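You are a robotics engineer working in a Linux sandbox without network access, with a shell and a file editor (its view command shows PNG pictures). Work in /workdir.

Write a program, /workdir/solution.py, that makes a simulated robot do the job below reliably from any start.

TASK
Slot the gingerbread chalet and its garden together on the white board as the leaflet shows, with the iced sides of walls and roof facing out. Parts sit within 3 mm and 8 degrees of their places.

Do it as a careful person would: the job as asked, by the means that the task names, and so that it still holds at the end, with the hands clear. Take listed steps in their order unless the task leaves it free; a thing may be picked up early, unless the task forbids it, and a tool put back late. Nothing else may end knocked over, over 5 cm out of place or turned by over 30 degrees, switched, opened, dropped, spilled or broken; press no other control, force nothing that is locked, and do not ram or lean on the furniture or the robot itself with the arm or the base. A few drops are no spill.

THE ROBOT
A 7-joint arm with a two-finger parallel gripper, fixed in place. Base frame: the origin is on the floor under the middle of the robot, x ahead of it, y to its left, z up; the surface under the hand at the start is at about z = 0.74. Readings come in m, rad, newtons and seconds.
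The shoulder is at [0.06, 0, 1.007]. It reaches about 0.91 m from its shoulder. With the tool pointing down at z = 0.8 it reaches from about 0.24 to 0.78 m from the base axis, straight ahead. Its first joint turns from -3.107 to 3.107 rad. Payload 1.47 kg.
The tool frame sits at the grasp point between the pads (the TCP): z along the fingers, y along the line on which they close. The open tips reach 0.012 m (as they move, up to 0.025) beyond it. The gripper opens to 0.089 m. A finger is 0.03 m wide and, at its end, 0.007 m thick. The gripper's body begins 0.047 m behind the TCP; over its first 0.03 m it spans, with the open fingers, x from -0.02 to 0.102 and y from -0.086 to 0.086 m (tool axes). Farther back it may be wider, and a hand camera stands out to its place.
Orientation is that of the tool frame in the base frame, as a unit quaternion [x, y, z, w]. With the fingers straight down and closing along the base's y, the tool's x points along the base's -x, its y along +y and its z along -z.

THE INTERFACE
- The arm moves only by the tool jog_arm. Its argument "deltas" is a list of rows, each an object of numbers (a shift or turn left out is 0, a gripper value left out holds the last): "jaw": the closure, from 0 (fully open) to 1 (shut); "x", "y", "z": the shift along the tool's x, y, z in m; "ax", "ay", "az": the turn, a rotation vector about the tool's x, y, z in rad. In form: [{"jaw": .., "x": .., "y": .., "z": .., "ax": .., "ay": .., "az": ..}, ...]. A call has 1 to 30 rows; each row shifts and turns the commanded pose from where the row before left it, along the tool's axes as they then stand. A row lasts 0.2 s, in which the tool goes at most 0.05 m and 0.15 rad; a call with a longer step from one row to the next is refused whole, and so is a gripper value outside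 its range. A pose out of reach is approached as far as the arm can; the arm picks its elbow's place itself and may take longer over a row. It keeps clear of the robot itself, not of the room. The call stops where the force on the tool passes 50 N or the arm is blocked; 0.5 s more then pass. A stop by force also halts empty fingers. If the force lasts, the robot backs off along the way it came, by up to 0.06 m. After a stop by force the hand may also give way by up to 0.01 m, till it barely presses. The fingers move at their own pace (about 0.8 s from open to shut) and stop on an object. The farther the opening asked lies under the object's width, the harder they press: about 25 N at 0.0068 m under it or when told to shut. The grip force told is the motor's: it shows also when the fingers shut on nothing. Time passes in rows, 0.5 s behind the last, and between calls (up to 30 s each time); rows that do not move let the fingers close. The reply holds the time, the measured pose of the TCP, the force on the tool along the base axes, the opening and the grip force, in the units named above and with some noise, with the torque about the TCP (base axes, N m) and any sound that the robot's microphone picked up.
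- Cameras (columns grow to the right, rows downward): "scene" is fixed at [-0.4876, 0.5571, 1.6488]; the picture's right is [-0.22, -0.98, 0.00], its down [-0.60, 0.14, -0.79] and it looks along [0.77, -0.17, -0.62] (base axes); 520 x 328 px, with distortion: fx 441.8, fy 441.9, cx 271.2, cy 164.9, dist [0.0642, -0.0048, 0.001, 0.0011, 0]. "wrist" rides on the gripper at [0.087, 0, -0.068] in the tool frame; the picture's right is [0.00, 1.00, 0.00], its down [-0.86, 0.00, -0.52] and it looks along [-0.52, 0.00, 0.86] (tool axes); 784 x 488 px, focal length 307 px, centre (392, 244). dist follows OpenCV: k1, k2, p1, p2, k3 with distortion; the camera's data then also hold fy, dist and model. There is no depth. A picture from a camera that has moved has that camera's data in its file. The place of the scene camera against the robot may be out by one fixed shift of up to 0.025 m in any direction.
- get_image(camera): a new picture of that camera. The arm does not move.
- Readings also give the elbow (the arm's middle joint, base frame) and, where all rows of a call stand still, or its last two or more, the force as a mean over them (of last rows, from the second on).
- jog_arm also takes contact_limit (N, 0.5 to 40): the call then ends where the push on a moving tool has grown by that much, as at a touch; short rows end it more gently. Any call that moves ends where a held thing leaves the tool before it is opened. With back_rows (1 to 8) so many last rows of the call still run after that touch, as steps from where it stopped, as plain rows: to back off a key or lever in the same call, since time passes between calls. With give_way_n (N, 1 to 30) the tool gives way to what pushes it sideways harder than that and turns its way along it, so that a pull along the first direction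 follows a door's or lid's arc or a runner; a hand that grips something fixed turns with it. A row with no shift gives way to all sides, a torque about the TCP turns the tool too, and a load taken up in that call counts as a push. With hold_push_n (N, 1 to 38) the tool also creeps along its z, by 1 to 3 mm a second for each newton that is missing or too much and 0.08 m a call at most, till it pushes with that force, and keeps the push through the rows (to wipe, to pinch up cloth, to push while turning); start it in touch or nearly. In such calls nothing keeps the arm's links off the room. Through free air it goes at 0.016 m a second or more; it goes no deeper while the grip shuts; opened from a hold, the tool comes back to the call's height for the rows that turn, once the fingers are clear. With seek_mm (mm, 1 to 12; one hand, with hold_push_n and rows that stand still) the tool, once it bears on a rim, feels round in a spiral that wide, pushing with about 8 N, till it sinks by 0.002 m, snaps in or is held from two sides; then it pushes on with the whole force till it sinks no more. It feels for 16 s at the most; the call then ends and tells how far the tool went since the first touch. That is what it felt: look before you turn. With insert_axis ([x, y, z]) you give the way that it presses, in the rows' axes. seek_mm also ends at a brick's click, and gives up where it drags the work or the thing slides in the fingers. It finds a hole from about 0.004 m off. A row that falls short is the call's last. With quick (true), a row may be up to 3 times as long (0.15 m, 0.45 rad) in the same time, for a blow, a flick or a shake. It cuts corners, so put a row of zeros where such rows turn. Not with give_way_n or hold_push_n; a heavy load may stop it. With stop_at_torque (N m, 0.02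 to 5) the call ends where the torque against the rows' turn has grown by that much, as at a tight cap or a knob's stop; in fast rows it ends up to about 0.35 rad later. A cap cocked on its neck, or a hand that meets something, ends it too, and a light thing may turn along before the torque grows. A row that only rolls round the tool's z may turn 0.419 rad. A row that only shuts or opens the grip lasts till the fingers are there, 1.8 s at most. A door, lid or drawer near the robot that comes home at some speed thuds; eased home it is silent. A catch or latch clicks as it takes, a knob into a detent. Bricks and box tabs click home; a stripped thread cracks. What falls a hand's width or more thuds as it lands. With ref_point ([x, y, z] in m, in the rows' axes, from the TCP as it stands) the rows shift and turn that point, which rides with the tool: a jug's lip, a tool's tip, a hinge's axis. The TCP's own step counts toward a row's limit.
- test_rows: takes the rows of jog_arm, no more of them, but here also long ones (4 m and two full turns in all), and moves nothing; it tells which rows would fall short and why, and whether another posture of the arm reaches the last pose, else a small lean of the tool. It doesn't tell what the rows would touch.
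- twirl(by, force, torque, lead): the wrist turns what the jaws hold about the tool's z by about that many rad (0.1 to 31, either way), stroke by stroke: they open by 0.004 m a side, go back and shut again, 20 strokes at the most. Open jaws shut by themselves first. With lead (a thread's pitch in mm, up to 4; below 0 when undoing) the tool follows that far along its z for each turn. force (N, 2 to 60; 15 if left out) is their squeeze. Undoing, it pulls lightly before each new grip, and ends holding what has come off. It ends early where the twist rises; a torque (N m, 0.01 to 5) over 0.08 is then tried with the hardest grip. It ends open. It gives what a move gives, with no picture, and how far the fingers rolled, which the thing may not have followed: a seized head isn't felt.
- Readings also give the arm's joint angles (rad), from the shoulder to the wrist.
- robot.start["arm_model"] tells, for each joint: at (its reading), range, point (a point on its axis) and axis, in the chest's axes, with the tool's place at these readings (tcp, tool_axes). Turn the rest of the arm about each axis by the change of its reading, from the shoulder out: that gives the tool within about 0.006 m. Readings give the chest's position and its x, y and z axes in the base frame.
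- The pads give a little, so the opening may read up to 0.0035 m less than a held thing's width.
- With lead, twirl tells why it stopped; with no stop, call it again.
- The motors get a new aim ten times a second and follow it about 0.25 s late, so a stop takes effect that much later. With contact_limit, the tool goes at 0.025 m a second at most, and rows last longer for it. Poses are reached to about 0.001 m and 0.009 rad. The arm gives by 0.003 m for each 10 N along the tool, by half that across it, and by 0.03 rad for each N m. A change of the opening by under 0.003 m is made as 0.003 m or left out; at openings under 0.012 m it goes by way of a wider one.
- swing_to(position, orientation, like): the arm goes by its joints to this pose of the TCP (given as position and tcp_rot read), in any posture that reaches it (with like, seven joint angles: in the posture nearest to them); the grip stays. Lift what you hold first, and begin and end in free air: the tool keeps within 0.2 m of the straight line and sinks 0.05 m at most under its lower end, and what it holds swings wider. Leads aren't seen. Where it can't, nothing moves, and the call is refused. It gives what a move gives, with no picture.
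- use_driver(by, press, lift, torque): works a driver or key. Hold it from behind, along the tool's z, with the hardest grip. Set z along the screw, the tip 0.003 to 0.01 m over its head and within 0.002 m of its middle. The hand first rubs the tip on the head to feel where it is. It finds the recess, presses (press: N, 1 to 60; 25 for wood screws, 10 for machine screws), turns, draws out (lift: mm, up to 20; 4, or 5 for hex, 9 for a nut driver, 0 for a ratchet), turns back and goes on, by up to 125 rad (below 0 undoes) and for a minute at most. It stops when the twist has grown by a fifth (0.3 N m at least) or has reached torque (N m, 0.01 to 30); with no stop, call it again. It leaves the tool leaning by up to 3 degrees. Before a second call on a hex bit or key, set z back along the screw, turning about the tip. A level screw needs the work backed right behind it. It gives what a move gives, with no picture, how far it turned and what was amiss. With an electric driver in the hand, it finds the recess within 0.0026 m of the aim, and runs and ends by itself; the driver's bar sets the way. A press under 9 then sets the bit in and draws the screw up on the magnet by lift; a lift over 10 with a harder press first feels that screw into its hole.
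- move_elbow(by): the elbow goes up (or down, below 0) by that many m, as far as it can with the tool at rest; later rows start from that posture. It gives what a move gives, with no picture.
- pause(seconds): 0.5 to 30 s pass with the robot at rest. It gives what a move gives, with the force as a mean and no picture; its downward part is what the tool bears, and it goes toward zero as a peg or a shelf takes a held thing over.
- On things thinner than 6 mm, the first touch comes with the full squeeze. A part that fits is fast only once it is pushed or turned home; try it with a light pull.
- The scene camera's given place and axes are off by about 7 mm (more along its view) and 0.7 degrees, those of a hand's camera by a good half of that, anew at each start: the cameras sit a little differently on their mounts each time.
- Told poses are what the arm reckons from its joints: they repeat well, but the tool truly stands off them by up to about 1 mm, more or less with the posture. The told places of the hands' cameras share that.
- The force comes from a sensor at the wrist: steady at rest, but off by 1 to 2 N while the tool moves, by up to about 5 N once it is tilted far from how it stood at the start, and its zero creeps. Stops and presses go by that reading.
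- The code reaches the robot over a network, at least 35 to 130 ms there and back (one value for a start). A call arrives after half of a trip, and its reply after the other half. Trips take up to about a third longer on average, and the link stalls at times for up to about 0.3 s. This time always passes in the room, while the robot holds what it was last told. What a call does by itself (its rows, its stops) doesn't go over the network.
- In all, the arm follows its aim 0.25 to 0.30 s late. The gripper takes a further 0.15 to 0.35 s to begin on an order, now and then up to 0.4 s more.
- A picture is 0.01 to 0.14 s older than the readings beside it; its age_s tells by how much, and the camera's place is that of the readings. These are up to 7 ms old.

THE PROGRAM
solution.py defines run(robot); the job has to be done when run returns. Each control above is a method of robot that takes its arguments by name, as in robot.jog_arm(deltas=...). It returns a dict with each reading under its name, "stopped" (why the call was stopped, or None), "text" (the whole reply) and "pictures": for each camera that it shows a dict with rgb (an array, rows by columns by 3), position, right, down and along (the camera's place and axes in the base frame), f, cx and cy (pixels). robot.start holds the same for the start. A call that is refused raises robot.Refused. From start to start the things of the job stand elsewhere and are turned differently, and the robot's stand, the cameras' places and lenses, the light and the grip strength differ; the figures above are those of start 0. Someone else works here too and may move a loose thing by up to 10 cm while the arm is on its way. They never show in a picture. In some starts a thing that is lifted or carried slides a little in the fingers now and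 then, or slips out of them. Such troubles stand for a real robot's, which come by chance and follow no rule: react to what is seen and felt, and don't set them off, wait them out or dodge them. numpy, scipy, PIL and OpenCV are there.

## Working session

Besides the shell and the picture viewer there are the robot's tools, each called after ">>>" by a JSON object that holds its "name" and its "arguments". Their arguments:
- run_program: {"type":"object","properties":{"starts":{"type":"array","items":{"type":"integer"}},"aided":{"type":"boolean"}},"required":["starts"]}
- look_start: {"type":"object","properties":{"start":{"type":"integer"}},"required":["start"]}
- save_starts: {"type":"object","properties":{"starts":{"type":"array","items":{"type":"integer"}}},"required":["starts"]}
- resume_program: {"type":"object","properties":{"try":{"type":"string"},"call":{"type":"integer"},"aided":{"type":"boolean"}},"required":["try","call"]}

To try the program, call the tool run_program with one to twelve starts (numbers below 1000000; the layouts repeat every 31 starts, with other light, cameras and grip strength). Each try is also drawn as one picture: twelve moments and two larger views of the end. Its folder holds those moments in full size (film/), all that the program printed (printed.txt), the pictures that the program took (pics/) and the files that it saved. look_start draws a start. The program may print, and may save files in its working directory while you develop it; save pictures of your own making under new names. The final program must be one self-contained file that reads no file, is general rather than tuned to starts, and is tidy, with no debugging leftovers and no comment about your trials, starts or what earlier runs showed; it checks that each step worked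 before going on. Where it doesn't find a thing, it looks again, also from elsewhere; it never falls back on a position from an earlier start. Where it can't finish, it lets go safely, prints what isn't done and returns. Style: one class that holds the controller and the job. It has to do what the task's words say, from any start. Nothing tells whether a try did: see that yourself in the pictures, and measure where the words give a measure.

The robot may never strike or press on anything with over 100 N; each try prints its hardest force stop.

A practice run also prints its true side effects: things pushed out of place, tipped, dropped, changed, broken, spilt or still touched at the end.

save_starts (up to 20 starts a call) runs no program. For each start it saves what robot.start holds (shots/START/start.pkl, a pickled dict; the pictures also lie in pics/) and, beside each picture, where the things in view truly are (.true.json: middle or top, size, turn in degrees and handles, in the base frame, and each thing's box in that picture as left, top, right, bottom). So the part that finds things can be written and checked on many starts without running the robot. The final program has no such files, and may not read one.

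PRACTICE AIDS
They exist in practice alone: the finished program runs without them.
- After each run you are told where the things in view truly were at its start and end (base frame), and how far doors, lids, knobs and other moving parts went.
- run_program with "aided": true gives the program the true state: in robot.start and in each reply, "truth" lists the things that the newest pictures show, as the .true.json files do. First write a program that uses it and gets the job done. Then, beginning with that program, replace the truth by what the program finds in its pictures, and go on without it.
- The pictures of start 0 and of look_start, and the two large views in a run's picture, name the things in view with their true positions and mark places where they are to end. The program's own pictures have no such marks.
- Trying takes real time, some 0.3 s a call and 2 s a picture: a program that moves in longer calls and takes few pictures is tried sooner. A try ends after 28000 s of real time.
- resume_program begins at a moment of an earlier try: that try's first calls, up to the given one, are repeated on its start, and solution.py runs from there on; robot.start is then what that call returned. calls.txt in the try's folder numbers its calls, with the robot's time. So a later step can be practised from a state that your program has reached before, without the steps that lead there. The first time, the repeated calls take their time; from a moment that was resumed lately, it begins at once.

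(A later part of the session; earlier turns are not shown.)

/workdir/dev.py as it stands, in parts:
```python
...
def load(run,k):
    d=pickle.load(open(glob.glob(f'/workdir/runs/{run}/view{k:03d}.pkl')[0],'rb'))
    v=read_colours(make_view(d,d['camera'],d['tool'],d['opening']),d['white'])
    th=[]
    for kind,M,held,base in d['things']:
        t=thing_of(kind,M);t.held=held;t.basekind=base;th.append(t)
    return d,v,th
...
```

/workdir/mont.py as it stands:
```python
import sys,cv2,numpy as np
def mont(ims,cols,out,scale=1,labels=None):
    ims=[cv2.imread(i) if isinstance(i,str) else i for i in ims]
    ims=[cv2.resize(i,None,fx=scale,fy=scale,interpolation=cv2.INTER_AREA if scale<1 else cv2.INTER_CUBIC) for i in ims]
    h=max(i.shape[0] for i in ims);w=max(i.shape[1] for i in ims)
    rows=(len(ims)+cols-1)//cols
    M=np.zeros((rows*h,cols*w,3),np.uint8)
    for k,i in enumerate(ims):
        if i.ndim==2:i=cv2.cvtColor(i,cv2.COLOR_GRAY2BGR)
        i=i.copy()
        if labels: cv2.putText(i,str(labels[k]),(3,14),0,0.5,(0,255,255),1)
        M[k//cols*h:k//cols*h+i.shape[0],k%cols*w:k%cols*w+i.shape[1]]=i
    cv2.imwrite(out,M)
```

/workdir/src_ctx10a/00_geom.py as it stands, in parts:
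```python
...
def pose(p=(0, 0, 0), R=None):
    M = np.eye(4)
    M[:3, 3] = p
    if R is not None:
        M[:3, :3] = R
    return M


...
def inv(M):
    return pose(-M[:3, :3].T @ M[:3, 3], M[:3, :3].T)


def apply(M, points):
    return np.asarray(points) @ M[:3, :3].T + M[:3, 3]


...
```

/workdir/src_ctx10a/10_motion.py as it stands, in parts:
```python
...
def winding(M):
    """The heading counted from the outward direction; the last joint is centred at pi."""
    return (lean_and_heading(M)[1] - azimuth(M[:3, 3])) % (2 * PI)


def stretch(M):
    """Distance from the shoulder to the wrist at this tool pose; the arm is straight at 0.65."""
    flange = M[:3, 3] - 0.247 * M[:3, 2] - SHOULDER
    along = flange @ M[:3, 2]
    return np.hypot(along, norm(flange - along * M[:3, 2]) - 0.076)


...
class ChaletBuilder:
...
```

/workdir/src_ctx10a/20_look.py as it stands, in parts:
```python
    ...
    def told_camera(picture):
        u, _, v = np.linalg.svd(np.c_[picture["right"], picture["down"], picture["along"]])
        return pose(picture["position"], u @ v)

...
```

View /workdir/runs/036_start206/film.png

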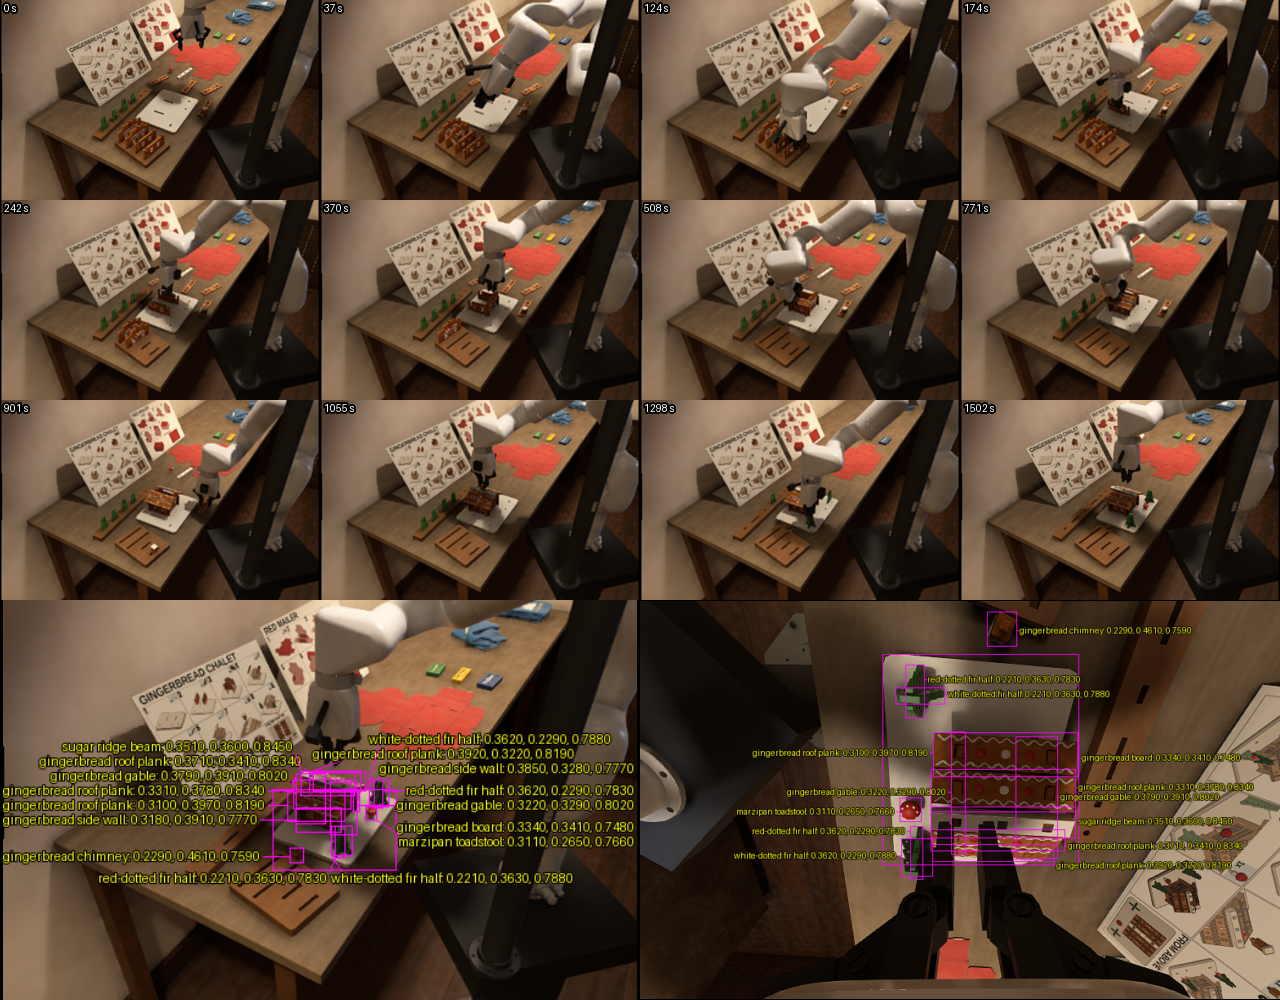

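```bash
cd /workdir; cat dev.py | head -60; ls runs/036_start206/pics | tail -130 | grep png | tr '\n' ' '; grep -n get_image runs/036_start206/calls.txt | tail -62 | awk '{printf "%s@%s ", $1,$2}'
```

```text
import pickle,sys,glob,time
exec(compile(''.join(open(_f).read() for _f in sorted(glob.glob('/workdir/src/*.py'))),'/workdir/solution.py','exec'))
from mont import mont
np.set_printoptions(precision=2,suppress=True,linewidth=170)
def overlay(view,things,s=2,gain=1.3,mask=True,crop=None,others=()):
    im=view.rgb[...,::-1].astype(float)*gain
    if mask: im[~view.seen]+=[40,0,0]
    im=cv2.resize(np.clip(im,0,255).astype(np.uint8),None,fx=s,fy=s,interpolation=cv2.INTER_CUBIC)
    if things:
        p,d,o=visible_edges(view,things,others);u=project(view,p)[0]
        for a,oo in zip(u,norm(o)>0): cv2.circle(im,tuple(np.round(((a+.5)*s-.5)*16).astype(int)),12,(255,255,0) if oo else (255,0,255),-1,cv2.LINE_AA,4)
    if crop is not None:
        c=project(view,apply(things[0].pose,things[0].shape.middle))[0]*s
        im=cv2.getRectSubPix(im,crop,tuple(map(float,np.round(c))))
    return im
KIND={'gingerbread board':'board','gingerbread side wall':'wall','gingerbread gable':'gable','gingerbread roof plank':'plank','sugar ridge beam':'beam','red-dotted fir half':'red_fir','white-dotted fir half':'white_fir','gingerbread chimney':'chimney','marzipan toadstool':'toadstool'}
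def T(kind,M): return Record(kind=kind,shape=SHAPES[kind],pose=M)
def true_things(truth):
    out=[]
    for t in truth:
        k=KIND.get(t['name'])
        if k is None: continue
        R=rot(0,0,np.radians(t['yaw']+(90 if k in('plank','beam') else 0)))
        th=T(k,pose(np.array(t['centre'])-R@SHAPES[k].middle,R));th.tilt=t['tilt'];th.centre=np.array(t['centre']);out.append(th)
    return out
def old(n,x=None):
    P=pickle.load(open('/workdir/runs/'+n+'.pkl','rb'))
    return P
def survey(n):
    d=pickle.load(open(glob.glob(f'/workdir/runs/*_start{n}/survey.pkl')[-1],'rb'))
    th=true_things(d['truth']);B=th[0]
    told=[ChaletBuilder.told_camera(P) for P in d['pics']]
    V=[make_view(P,c,P['tool'],P['opening']) for P,c in zip(d['pics'],told)]
    S=[]
    for v in V:
        r=fit_edges([B],B.pose,[v],[.01]*3+[.02]*3,[.014,.007,.003,.001]);r=fit_edges(moved([B],r.change),r.frame,[v],[.02]*3+[.05]*3,[.001,.001]);r.seen=inv(v.camera)@r.frame
        if r.count>120 and r.support>.6:S.append((v.camera,r))
    X,M,res=hand_eye(S,B.pose)
    for v in V: v.camera=v.camera@X
    d['X']=X;d['res']=res;d['dB']=untwist(inv(B.pose)@M);B.pose=M
    return d,th,V
STARTS=[8,14,33,34,35,38,40,43,47,53]
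def old(n):
    P=pickle.load(open('/workdir/runs/'+n+'.pkl','rb'));x=np.load('/workdir/x1.npy');B=T('board',np.load('/workdir/B1.npy'))
    v=make_view(P,ChaletBuilder.told_camera(P)@twist(x[:6]))
    r=fit_edges([B],v.camera,[v],[.0007]*3+[.002]*3,[.002,.001])
    if r.count>40: v.camera=inv(r.change)@v.camera
    return v
def back(v,uv,z):
    d=v.camera[:3,:3]@np.r_[(np.array(uv)-v.centre)/v.f,1];return v.camera[:3,3]+d*(z-v.camera[2,3])/d[2]
def lying(v,foot,top,z0,z1=None):
    a,b=back(v,foot,z0),back(v,top,z1 or z0);z=unit(b-a);x=unit(np.cross(UP,z));return pose(a,np.c_[x,np.cross(z,x),z])
def refit(t,V,spread=[.003]*3+[.05]*3,widths=[.003,.002,.001,.001],others=()):
    r=fit_edges([t],t.pose,V,spread,widths,others);t.pose=r.frame;return r
def with_racks(th):
    w=[t for t in th if t.kind=='wall'][0];f=[t for t in th if t.kind=='red_fir'][0]
    return th+[T('wall_rack',w.pose@pose([0,.0675,0])),T('fir_rack',f.pose@pose([.145,0,0]))]
def load(run,k):
    d=pickle.load(open(glob.glob(f'/workdir/runs/{run}/view{k:03d}.pkl')[0],'rb'))
    v=read_colours(make_view(d,d['camera'],d['tool'],d['opening']),d['white'])
359_wrist.png 361_wrist.png 449_wrist.png 453_wrist.png 456_wrist.png 458_wrist.png 467_wrist.png 470_wrist.png 501_wrist.png 503_wrist.png 520_wrist.png 522_wrist.png 563_wrist.png 567_wrist.png 571_wrist.png 573_wrist.png 597_wrist.png 599_wrist.png 601_wrist.png 603_wrist.png 607_wrist.png 609_wrist.png 619_wrist.png 621_wrist.png 656_wrist.png 660_wrist.png 663_wrist.png 665_wrist.png 675_wrist.png 677_wrist.png 711_wrist.png 715_wrist.png 718_wrist.png 720_wrist.png 737_wrist.png 740_wrist.png 753_wrist.png 755_wrist.png 787_wrist.png 792_wrist.png 794_wrist.png 796_wrist.png 798_wrist.png 802_wrist.png 804_wrist.png 816_wrist.png 818_wrist.png 849_wrist.png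 853_wrist.png 856_wrist.png 859_wrist.png 872_wrist.png 874_wrist.png 907_wrist.png 910_wrist.png 914_wrist.png 916_wrist.png 933_wrist.png 935_wrist.png 954_wrist.png 956_wrist.png 985_wrist.png 988_wrist.png 991_wrist.png 993_wrist.png 691:691@811.3 704:704@822.6 706:706@823.9 738:738@851.5 742:742@857.2 744:744@860.9 746:746@863.0 748:748@867.5 752:752@885.6 754:754@890.8 765:765@905.7 767:767@907.8 798:798@935.6 802:802@940.1 805:805@945.5 807:807@950.8 820:820@966.6 822:822@967.8 855:855@997.2 858:858@1000.4 861:861@1004.4 863:863@1008.0 880:880@1029.1 882:882@1030.4 901:901@1047.5 903:903@1048.6 931:931@1073.2 934:934@1076.4 937:937@1083.8 939:939@1087.1 950:950@1101.5 952:952@1107.7 976:976@1128.6 979:979@1131.8 982:982@1139.5 984:984@1142.7 997:997@1160.3 999:999@1166.5 1037:1037@1200.6 1040:1040@1203.8 1043:1043@1209.1 1045:1045@1212.7 1055:1055@1226.1 1057:1057@1229.7 1136:1136@1296.2 1139:1139@1299.7 1142:1142@1305.0 1144:1144@1308.6 1155:1155@1323.4 1157:1157@1327.5 1242:1242@1400.5 1245:1245@1403.9 1248:1248@1413.7 1250:1250@1418.9 1262:1262@1434.7 1264:1264@1440.9 1300:1300@1473.6 1303:1303@1476.7 1306:1306@1486.0 1308:1308@1489.8 1310:1310@1492.1 1312:1312@1496.8 
```

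```bash
cd /workdir; cat mont.py; python3 - <<'E'
import glob,os,re
fs=sorted(glob.glob('runs/036_start206/pics/*.png'),key=lambda f:int(os.path.basename(f).split('_')[0]))
print([os.path.basename(f).split('_')[0] for f in fs[-50:]])
E
cat runs/036_start206/pics/993_wrist.json; sed -n '820,882p' runs/036_start206/calls.txt | tr '\n' ';'
```

```text
import sys,cv2,numpy as np
def mont(ims,cols,out,scale=1,labels=None):
    ims=[cv2.imread(i) if isinstance(i,str) else i for i in ims]
    ims=[cv2.resize(i,None,fx=scale,fy=scale,interpolation=cv2.INTER_AREA if scale<1 else cv2.INTER_CUBIC) for i in ims]
    h=max(i.shape[0] for i in ims);w=max(i.shape[1] for i in ims)
    rows=(len(ims)+cols-1)//cols
    M=np.zeros((rows*h,cols*w,3),np.uint8)
    for k,i in enumerate(ims):
        if i.ndim==2:i=cv2.cvtColor(i,cv2.COLOR_GRAY2BGR)
        i=i.copy()
        if labels: cv2.putText(i,str(labels[k]),(3,14),0,0.5,(0,255,255),1)
        M[k//cols*h:k//cols*h+i.shape[0],k%cols*w:k%cols*w+i.shape[1]]=i
    cv2.imwrite(out,M)
['849', '853', '856', '859', '872', '874', '907', '910', '914', '916', '933', '935', '954', '956', '985', '988', '991', '993', '1004', '1006', '1031', '1034', '1037', '1039', '1052', '1054', '1093', '1096', '1099', '1101', '1111', '1113', '1193', '1197', '1200', '1202', '1213', '1215', '1301', '1304', '1307', '1309', '1321', '1324', '1360', '1363', '1366', '1368', '1370', '1372']
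{"position": [0.3043, 0.6008, 0.9397], "right": [0.6948, 0.7192, -0.0012], "down": [0.6183, -0.5963, 0.512], "along": [0.3676, -0.3565, -0.8589], "f": 306.6, "cx": 392.0, "cy": 244.0, "age_s": 0.03}820 966.6 s get_image;821 967.8 s jog_arm;822 967.8 s get_image;823 969.3 s jog_arm;824 970.4 s pause;825 971.1 s jog_arm;826 972.0 s jog_arm;827 973.0 s pause;828 973.8 s jog_arm;829 974.6 s jog_arm;830 975.6 s pause;831 976.4 s jog_arm;832 977.2 s jog_arm;833 978.3 s pause;834 979.1 s jog_arm;835 980.1 s pause;836 980.9 s jog_arm;837 982.0 s pause;838 982.9 s jog_arm;839 983.9 s pause;840 984.7 s jog_arm;841 985.8 s pause;842 986.6 s jog_arm;843 987.4 s jog_arm;844 988.4 s pause;845 989.2 s jog_arm;846 990.2 s pause;847 991.0 s jog_arm;848 991.9 s jog_arm;849 992.6 s jog_arm;850 993.7 s pause;851 994.5 s jog_arm;852 995.3 s jog_arm;853 996.1 s jog_arm;854 997.1 s pause;855 997.2 s get_image;856 998.5 s jog_arm;857 1000.3 s jog_arm;858 1000.4 s get_image;859 1001.5 s jog_arm;860 1004.3 s jog_arm;861 1004.4 s get_image;862 1007.9 s jog_arm;863 1008.0 s get_image;864 1010.1 s jog_arm;865 1011.2 s pause;866 1012.0 s jog_arm;867 1012.8 s jog_arm;868 1013.6 s jog_arm;869 1014.4 s jog_arm;870 1015.4 s pause;871 1016.6 s jog_arm;872 1017.8 s jog_arm;873 1019.0 s jog_arm;874 1020.2 s jog_arm;875 1021.4 s jog_arm;876 1022.6 s jog_arm;877 1023.8 s jog_arm;878 1025.4 s jog_arm;879 1029.0 s jog_arm;880 1029.1 s get_image;881 1030.3 s jog_arm;882 1030.4 s get_image;
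```

```bash
cd /workdir; cat > pm.py <<'E'
import glob,os,sys,re,cv2,numpy as np
from mont import mont
def pics(run):
    fs=sorted(glob.glob(f'/workdir/runs/{run}/pics/*.png'),key=lambda f:int(os.path.basename(f).split('_')[0]))
    cs=[l.split() for l in open(f'/workdir/runs/{run}/calls.txt') if 'get_image' in l]
    fs=fs[-len(cs):]
    return [(int(c[0]),float(c[1]),f) for c,f in zip(cs,fs)]
if __name__=='__main__':
    run,t0,t1=sys.argv[1],float(sys.argv[2]),float(sys.argv[3]);s=float(sys.argv[4]) if len(sys.argv)>4 else .4
    every=int(sys.argv[5]) if len(sys.argv)>5 else 1
    P=[p for p in pics(run) if t0<=p[1]<=t1][::every]
    ims=[np.clip(cv2.imread(p[2])*1.4,0,255).astype(np.uint8) for p in P]
    mont(ims,max(1,int(1600/(784*s))),'/workdir/v/a.png',s,[f'{p[0]}@{p[1]}' for p in P]);print(len(P))
E
python3 pm.py 036_start206 1025 1330 0.4
```

```text
28
```

View /workdir/v/a.png

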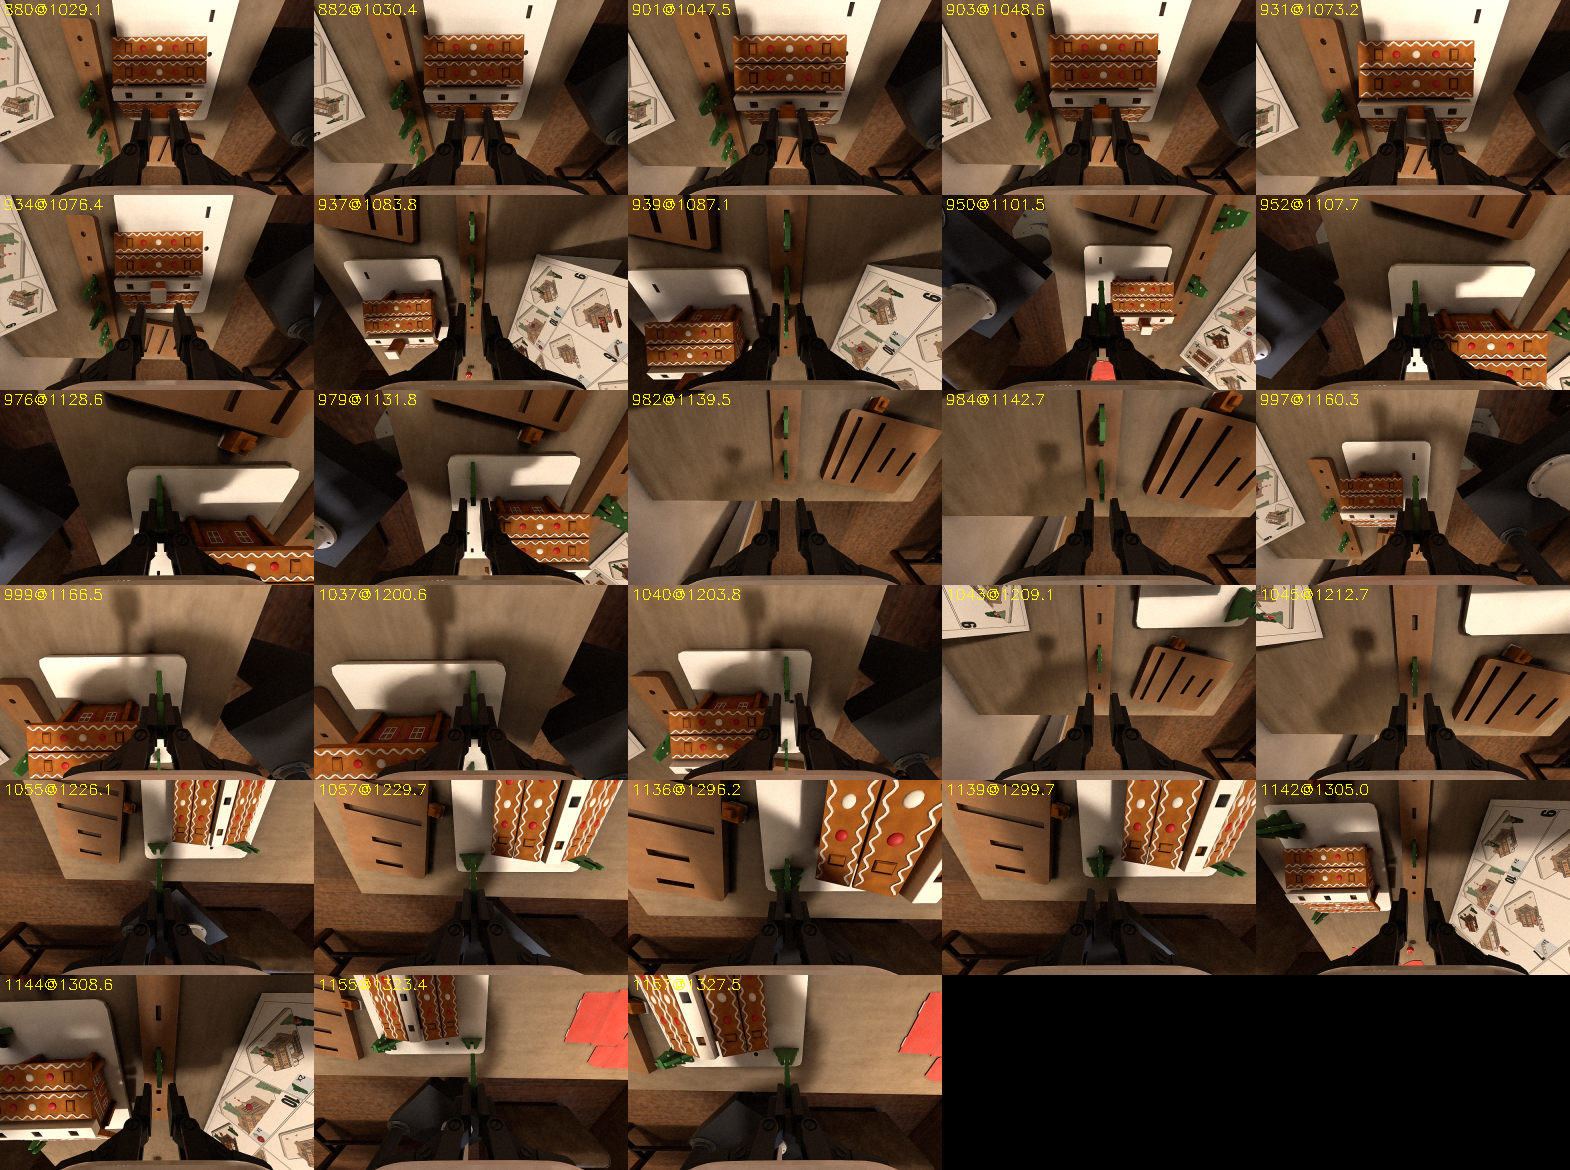

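```bash
cd /workdir; cat > t38.py <<'E'
from dev import *
import json
from pm import pics
def told(f):
    d=json.load(open(f[:-4]+'.json'));return ChaletBuilder.told_camera(d),d
s0=pickle.load(open('/workdir/shots/0/start.pkl','rb'))
mount=inv(pose(s0['position'],Rotation.from_quat(s0['tcp_rot']).as_matrix()))@ChaletBuilder.told_camera(s0['pictures']['wrist'])
if __name__=='__main__':
  for c,t,f in pics('036_start206'):
    if 1080<t<1135:
        M=told(f)[0]@inv(mount)
        print(c,t,M[:3,3].round(3),'z',M[:3,2].round(2),'chimney top in tool',(apply(inv(M),[0.351,0.360,0.880])*1000).round())
  P=[p for p in pics('036_start206') if p[0] in(934,937,950,952)]
  ims=[cv2.imread(p[2]) for p in P]
  mont([ims[0][150:370,280:500],ims[1][260:480,100:320],ims[2][230:450,390:610],ims[3][268:488,564:784]],4,'/workdir/v/a.png',1.8)
E
python3 t38.py; sed -n '950,978p' runs/036_start206/calls.txt | tr '\n' ';'
```

```text
937 1083.8 [0.37 0.54 0.93] z [ 0.  0. -1.] chimney top in tool [-116. -140.   52.]
939 1087.1 [0.37 0.54 0.87] z [-0.01  0.01 -1.  ] chimney top in tool [-114. -141.   -9.]
950 1101.5 [0.22 0.36 0.97] z [-0.01  0.   -1.  ] chimney top in tool [-97.  87.  88.]
952 1107.7 [0.22 0.36 0.84] z [-0.02  0.01 -1.  ] chimney top in tool [-97.  86. -43.]
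976 1128.6 [0.22 0.36 0.81] z [-0.01  0.01 -1.  ] chimney top in tool [-96.  87. -71.]
979 1131.8 [0.22 0.36 0.86] z [-0.01  0.01 -1.  ] chimney top in tool [-97.  87. -22.]
```

View /workdir/v/a.png

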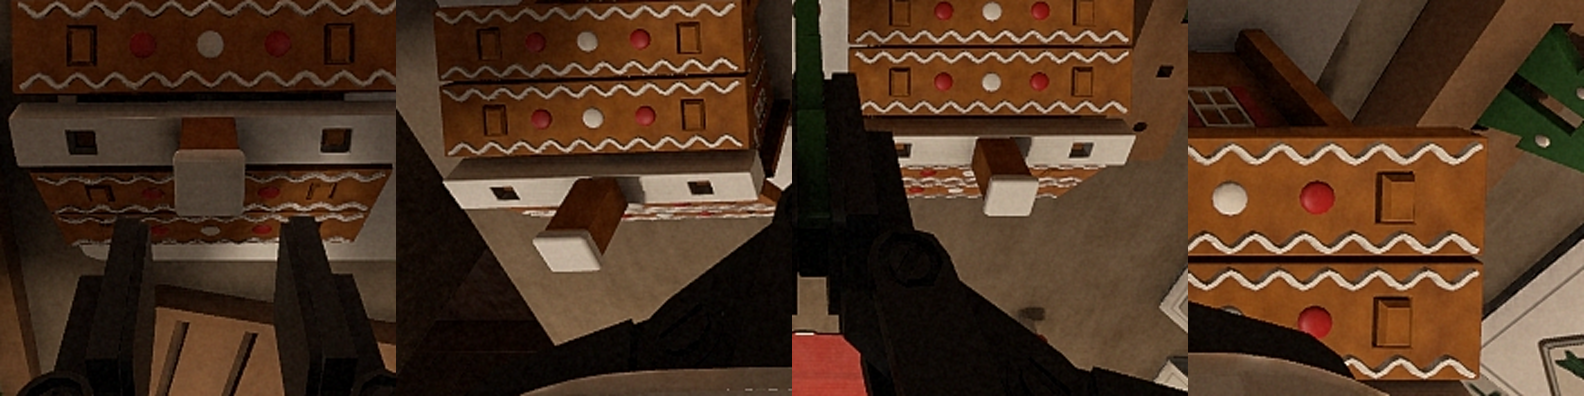

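View /workdir/runs/036_start211/film.png

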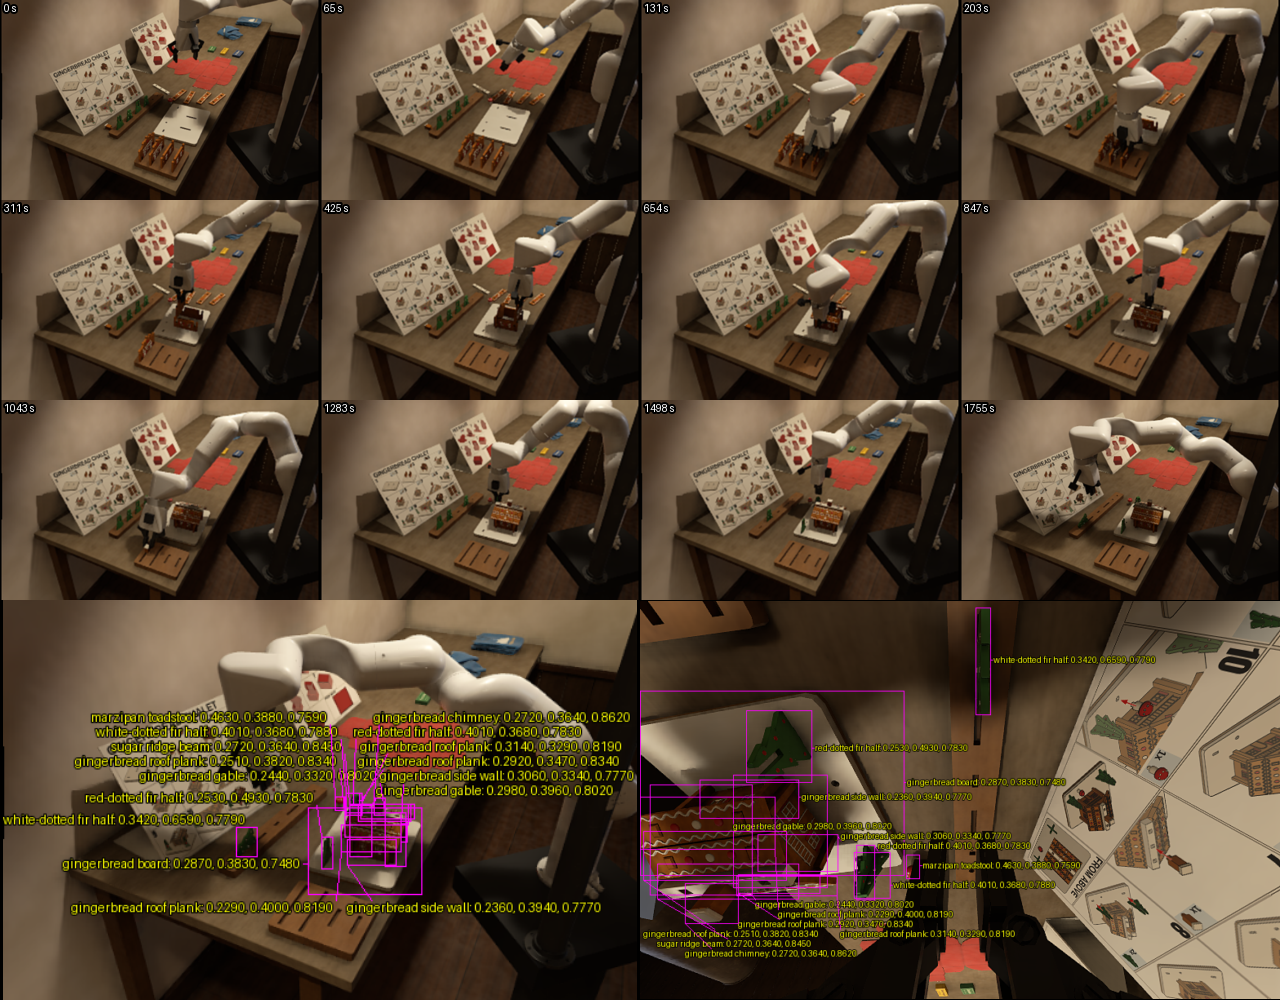

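```bash
cd /workdir; python3 pm.py 036_start211 1330 1760 0.4; python3 - <<'E'
from t38 import *
for c,t,f in pics('036_start211'):
    if 1330<t<1760:
        M=told(f)[0]@inv(mount)
        print(c,t,(M[:3,3]*1000).round(),'z',M[:3,2].round(2), 'wind',round(winding(M),2),'str',round(stretch(M),3))
E
awk '$2>1570' runs/036_start211/calls.txt | awk '{printf "%s@%s:%s ", $1,$2,substr($4,1,1)}'
```

```text
24
1113 1339.7 [255. 492. 814.] z [ 0.26 -0.22 -0.94] wind 4.39 str 0.49
1116 1342.8 [255. 492. 864.] z [ 0.26 -0.22 -0.94] wind 4.39 str 0.497
1120 1351.8 [468. 514. 934.] z [-0.   -0.01 -1.  ] wind 1.39 str 0.608
1122 1355.5 [468. 514. 862.] z [ 0.01 -0.01 -1.  ] wind 1.38 str 0.591
1131 1368.0 [400. 367. 982.] z [ 0.01 -0.01 -1.  ] wind 3.19 str 0.479
1133 1372.2 [402. 367. 914.] z [ 0.01 -0.01 -1.  ] wind 3.19 str 0.452
1211 1440.8 [404. 365. 864.] z [ 0.   -0.01 -1.  ] wind 3.19 str 0.439
1213 1442.6 [405. 364. 874.] z [ 0.   -0.01 -1.  ] wind 3.19 str 0.442
1250 1472.8 [401. 367. 844.] z [ 0.01  0.01 -1.  ] wind 3.19 str 0.429
1253 1476.3 [401. 367. 894.] z [ 0.01  0.01 -1.  ] wind 3.19 str 0.442
1304 1524.1 [374. 616. 932.] z [ 0.01 -0.01 -1.  ] wind 4.33 str 0.64
1306 1527.8 [376. 620. 861.] z [-0.  0. -1.] wind 4.33 str 0.628
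1317 1542.0 [256. 493. 983.] z [-0.01 -0.01 -1.  ] wind 2.82 str 0.509
1319 1546.1 [255. 493. 915.] z [ 0.01 -0.01 -1.  ] wind 2.81 str 0.481
1373 1592.4 [252. 491. 865.] z [-0.06 -0.09 -0.99] wind 2.82 str 0.49
1377 1599.4 [357. 588. 975.] z [ 0.14 -0.15 -0.98] wind 4.32 str 0.64
1381 1605.9 [356. 589. 969.] z [ 0.14 -0.15 -0.98] wind 4.33 str 0.639
1385 1612.2 [356. 591. 969.] z [ 0.14 -0.15 -0.98] wind 4.32 str 0.64
1389 1618.0 [352. 583. 966.] z [ 0.22 -0.23 -0.95] wind 4.32 str 0.639
1393 1624.5 [356. 588. 967.] z [ 0.18 -0.18 -0.97] wind 4.32 str 0.639
1397 1630.5 [357. 590. 966.] z [ 0.18 -0.18 -0.97] wind 4.32 str 0.641
1399 1634.8 [372. 621. 901.] z [ 0.11 -0.09 -0.99] wind 4.32 str 0.643
1402 1638.1 [353. 586. 976.] z [ 0.2  -0.19 -0.96] wind 4.31 str 0.64
1404 1642.9 [372. 621. 898.] z [ 0.14 -0.12 -0.98] wind 4.31 str 0.646
1346@1570.7:j 1347@1571.4:j 1348@1572.2:j 1349@1573.0:j 1350@1573.7:j 1351@1574.5:j 1352@1575.6:p 1353@1576.3:j 1354@1577.4:p 1355@1578.2:j 1356@1578.9:j 1357@1579.7:j 1358@1580.5:j 1359@1581.2:j 1360@1582.0:j 1361@1583.0:p 1362@1583.8:j 1363@1584.8:p 1364@1585.6:j 1365@1586.4:j 1366@1587.2:j 1367@1587.9:j 1368@1588.7:j 1369@1589.5:j 1370@1590.5:p 1371@1591.3:j 1372@1592.3:p 1373@1592.4:g 1374@1594.1:j 1375@1595.2:p 1376@1599.3:j 1377@1599.4:g 1378@1603.2:j 1379@1604.3:p 1380@1605.8:j 1381@1605.9:g 1382@1609.6:j 1383@1610.6:p 1384@1612.2:j 1385@1612.2:g 1386@1615.3:j 1387@1616.4:p 1388@1618.0:j 1389@1618.0:g 1390@1621.8:j 1391@1622.8:p 1392@1624.4:j 1393@1624.5:g 1394@1627.9:j 1395@1628.9:p 1396@1630.5:j 1397@1630.5:g 1398@1634.7:j 1399@1634.8:g 1400@1636.2:j 1401@1638.1:j 1402@1638.1:g 1403@1642.8:j 1404@1642.9:g 1405@1644.6:j 1406@1645.7:p 1407@1646.4:j 1408@1647.2:j 1409@1648.0:j 1410@1648.7:j 1411@1649.5:j 1412@1650.5:p 1413@1651.3:j 1414@1652.4:p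 1415@1653.1:j 1416@1654.2:p 1417@1655.0:j 1418@1655.7:j 1419@1656.8:p 1420@1657.5:j 1421@1658.3:j 1422@1659.1:j 1423@1659.8:j 1424@1660.6:j 1425@1661.4:j 1426@1662.4:p 1427@1663.2:j 1428@1664.0:j 1429@1664.7:j 1430@1665.8:p 1431@1666.3:j 1432@1667.4:p 1433@1668.4:p 1434@1669.2:j 1435@1669.9:j 1436@1670.7:j 1437@1671.5:j 1438@1672.5:p 1439@1673.3:j 1440@1674.3:p 1441@1675.1:j 1442@1675.9:j 1443@1676.6:j 1444@1677.4:j 1445@1678.2:j 1446@1679.0:j 1447@1679.7:j 1448@1680.5:j 1449@1681.3:j 1450@1682.0:j 1451@1682.8:j 1452@1683.6:j 1453@1684.3:j 1454@1685.1:j 1455@1685.9:j 1456@1686.6:j 1457@1687.4:j 1458@1688.2:j 1459@1689.2:p 1460@1690.0:j 1461@1691.0:p 1462@1691.8:j 1463@1692.6:j 1464@1693.3:j 1465@1694.1:j 1466@1694.9:j 1467@1695.6:j 1468@1696.4:j 1469@1697.2:j 1470@1698.0:j 1471@1698.7:j 1472@1699.5:j 1473@1700.3:j 1474@1701.0:j 1475@1701.8:j 1476@1702.6:j 1477@1703.3:j 1478@1704.1:j 1479@1704.9:j 1480@1705.6:j 1481@1706.4:j 1482@1707.2:j 1483@1707.9:j 1484@1708.7:j 1485@1709.5:j 1486@1710.2:j 1487@1711.0:j 1488@1711.8:j 1489@1712.5:j 1490@1713.3:j 1491@1714.1:j 1492@1715.1:p 1493@1715.9:j 1494@1717.0:p 1495@1717.7:j 1496@1718.5:j 1497@1719.3:j 1498@1720.0:j 1499@1720.8:j 1500@1721.6:j 1501@1722.5:j 1502@1723.2:j 1503@1724.3:p 1504@1725.1:j 1505@1725.8:j 1506@1726.6:j 1507@1727.4:j 1508@1728.1:j 1509@1728.9:j 1510@1730.0:p 1511@1730.7:j 1512@1731.5:j 1513@1732.3:j 1514@1733.0:j 1515@1734.1:p 1516@1734.8:j 1517@1735.6:j 1518@1736.4:j 1519@1737.2:j 1520@1737.9:j 1521@1738.7:j 1522@1739.5:j 1523@1740.2:j 1524@1741.0:j 1525@1742.6:j 1526@1744.2:j 1527@1744.9:j 1528@1745.7:j 1529@1746.5:j 1530@1747.2:j 1531@1748.3:p 1532@1749.5:j 1533@1751.2:j 1534@1752.8:j 1535@1753.8:j 1536@1754.5:j 
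```

View /workdir/v/a.png

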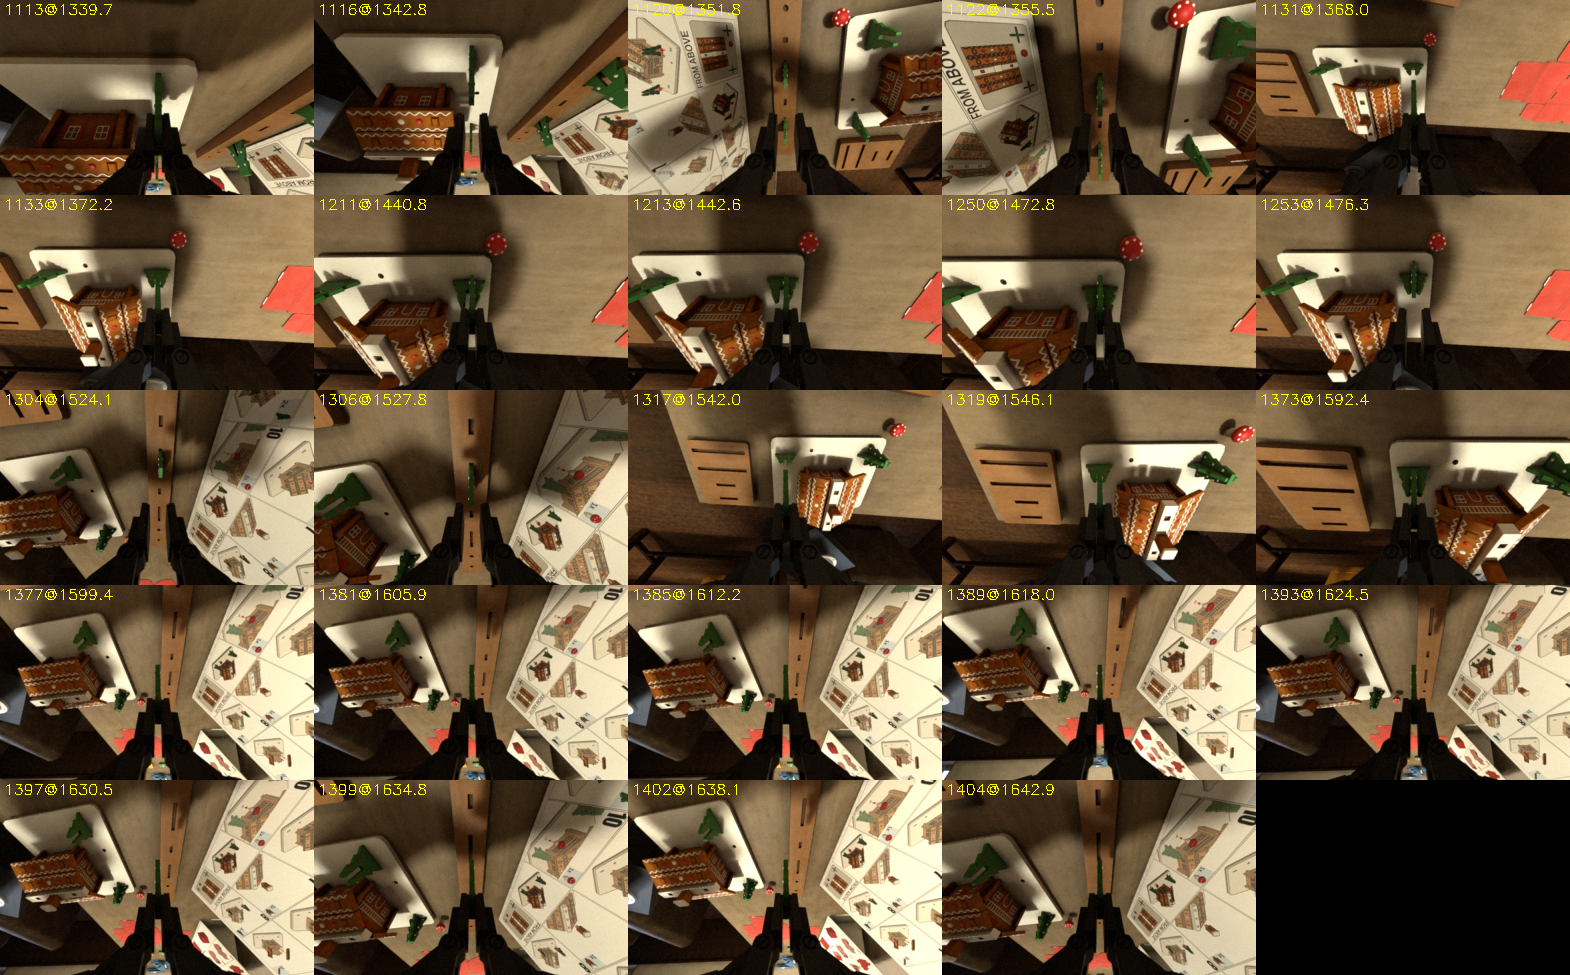

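```bash
cd /workdir; grep -n -A22 "^HANDLING\|^def handling\|^NUDGES" src/07_kit.py | grep -v '#DEV$' | cut -c1-140 | head -70; grep -n -B1 -A10 "^def squared\|^def lifted" src/*.py | cut -d- -f3- | cut -c1-130; grep -n -A10 "^STEPS" src/07_kit.py;  python3 - <<'E'
from t38 import *
P=[p for p in pics('036_start211') if p[0] in(1131,1133,1211,1213,1250,1317,1319,1373,1377,1399)]
ims=[np.clip(cv2.imread(p[2])*1.8,0,255).astype(np.uint8)[140:380,342:442] for p in P]
mont(ims,10,'/workdir/v/a.png',1.6,[p[0] for p in P])
E
```

```text
3:def handling(carrier, width, pinch, height, depths, spins, entry, guided, slides=(0,), short=0.0):
4-    """How a part is gripped and fitted, from millimetres.
5-
6-    The fingers close to pinch under its width, reach one of the depths below the given height and may
7-    slide along it.  It looks the same in so many spins.  It meets its carrier at entry above its seat,
8-    stands by itself from guided above it on, and may be let go short of it if the fingers have no room."""
9-    return Record(carrier=carrier, width=width * MM, pinch=pinch * MM, point=UP * height * MM,
10-                  depths=np.array(depths) * MM, spins=spins, entry=entry * MM, guided=guided * MM,
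11-                  slides=np.array(slides) * MM, short=short * MM)
12-
13-
14:HANDLING = dict(wall=handling("board", 8, 0.8, 52, (22, 13), 2, 9, 4.5),
15-                gable=handling("wall", 8, 0.8, 92, (33, 27), 2, 52, 20),
16-                plank=handling("gable", 30.7, 2.0, 8, (6.5,), 2, 9, 4.5, (0, -8, 8, -16, 16), 7),
17-                beam=handling("gable", 18, 1.9, 13, (6,), 2, 9, 4.5, (0, -8, 8, -16, 16), 3),
18-                chimney=handling("beam", 21, 1.6, 27, (14, 9), 4, 9, 4.5, (0, -8, 8)),
19-                red_fir=handling("board", 6, 1.3, 64, (35, 28), 2, 9, 4.5),
20-                white_fir=handling("red_fir", 6, 1.3, 64, (13,), 2, 64, 25, short=16),
21-                toadstool=handling("board", 26, 1.8, 21.5, (11,), 24, 9, 4.5, (0, -8, 8)))
22-SMALL = dict(chimney=np.radians(86), toadstool=np.radians(73))
23-ICED, LONG, FIRS = ("wall", "gable"), ("plank", "beam"), ("red_fir", "white_fir")
24-FIR_RESTS = [(PI / 2, 0, 0), (0, 0, 0), (0, np.radians(105.6), 0)]
25-RESTS = {"plank": [(0, 0, 0)], "beam": [(0, 0, 0)], "white_fir": FIR_RESTS, "red_fir": FIR_RESTS + [(0, 0.464, 0)],
26-         **{kind: [(0, 0, 0), (0, tilt, 0), (PI, 0, 0)] for kind, tilt in SMALL.items()}}
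27-LEANS = np.radians([0, 15, -15, 29, -29, 48, -48, 4, -4, 8, -8, 21, -21, 38, -38])
28-CELL, BRANCHES, ROOF = 2 * MM, 39 * MM, 50 * MM
29-TURNING = np.radians(55)
30-DOTS = np.array([(-21, 0, 5), (21, 0, 5)]) * MM
31-PAD_CORNER = np.array([-13, 0, 23.2]) * MM
32-KIT = ["wall_rack", "fir_rack", "plank", "plank", "plank", "plank", "beam", "chimney", "toadstool"]
33-LEAST_MERIT = dict(board=0.27, wall_rack=0.33, fir_rack=0.33, wall=0.2, gable=0.2, plank=0.2, beam=0.4, chimney=0.3,
34-                   red_fir=0.3, white_fir=0.3, toadstool=0.3)
35-LEAST_SUPPORT = dict(board=0.58, wall_rack=0.6, fir_rack=0.82)
36-
--
52:NUDGES = np.array([(0, 0), (1, 0), (-1, 0), (0, 0.9), (0, -0.9), (2, 0), (-2, 0)]) * MM
53-
54-
55-def middle(thing):
56-    return apply(thing.pose, thing.shape.middle)
57-
58-
59-def cloud(things):
60-    return np.vstack([apply(t.pose, t.shape.points) for t in things] + [np.zeros((0, 3))])
61-
62-
63-def same(one, other):
64-    """Whether two sightings are of one thing."""
65-    return one.kind == other.kind and norm(middle(one) - middle(other)) < 7 * MM
66-
67-
68-def lifted(M, height):
69-    """The pose moved along its own z."""
70-    return M @ pose(UP * height)
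71-
72-
73-def spins(kind):
74-    count = HANDLING[kind].spins

src/07_kit.py:68:def lifted(M, height):
    """The pose moved along its own z."""
    return M @ pose(UP * height)


def spins(kind):
    count = HANDLING[kind].spins
    return [rot(0, 0, 2 * PI * k / count) for k in range(count)]


def new_group(kind):


src/07_kit.py:273:def squared(grip, kind):
    """A part's pose in the hand once the pads have lined it up."""
    normal = max((grip[:3, :3] @ spin[:, 1] for spin in spins(kind)), key=lambda n: n[1])
    if normal[1] < 0.97:
        return grip
    R = rot(np.cross(normal, [0, 1, 0])) @ grip[:3, :3]
    point = HANDLING[kind].point
    return pose(apply(grip, point) * [1, 0, 1] - R @ point, R)
42:STEPS = [("side walls", "wall", [seat(s * WALL_X, HOUSE_Y, 0, s * PI / 2) for s in (-1, 1)]),
43-         ("gables", "gable", [seat(0, HOUSE_Y - GABLE_Y, 0), seat(0, HOUSE_Y + GABLE_Y, 0, PI)]),
44-         *[(f"{row} roof planks", "plank", [seat(s * x, HOUSE_Y, z, PI / 2, s * PITCH) for s in (-1, 1)])
45-           for row, (x, z) in zip(("lower", "upper"), PEGS)],
46-         ("ridge beam", "beam", [seat(0, HOUSE_Y, RIDGE_Z, PI / 2)]),
47-         ("chimney", "chimney", [seat(0, HOUSE_Y, RIDGE_Z + 13)]),
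48-         ("red-dotted fir halves", "red_fir", [seat(s * 97, -62, 0) for s in (-1, 1)]),
49-         ("white-dotted fir halves", "white_fir", [seat(s * 97, -62, 0, PI / 2) for s in (-1, 1)]),
50-         ("toadstool", "toadstool", [seat(36, -72, 0)])]
51-PARKING = [seat(0, y, 0) for y in (-67.5, 22.5, 67.5)]
52-NUDGES = np.array([(0, 0), (1, 0), (-1, 0), (0, 0.9), (0, -0.9), (2, 0), (-2, 0)]) * MM
```

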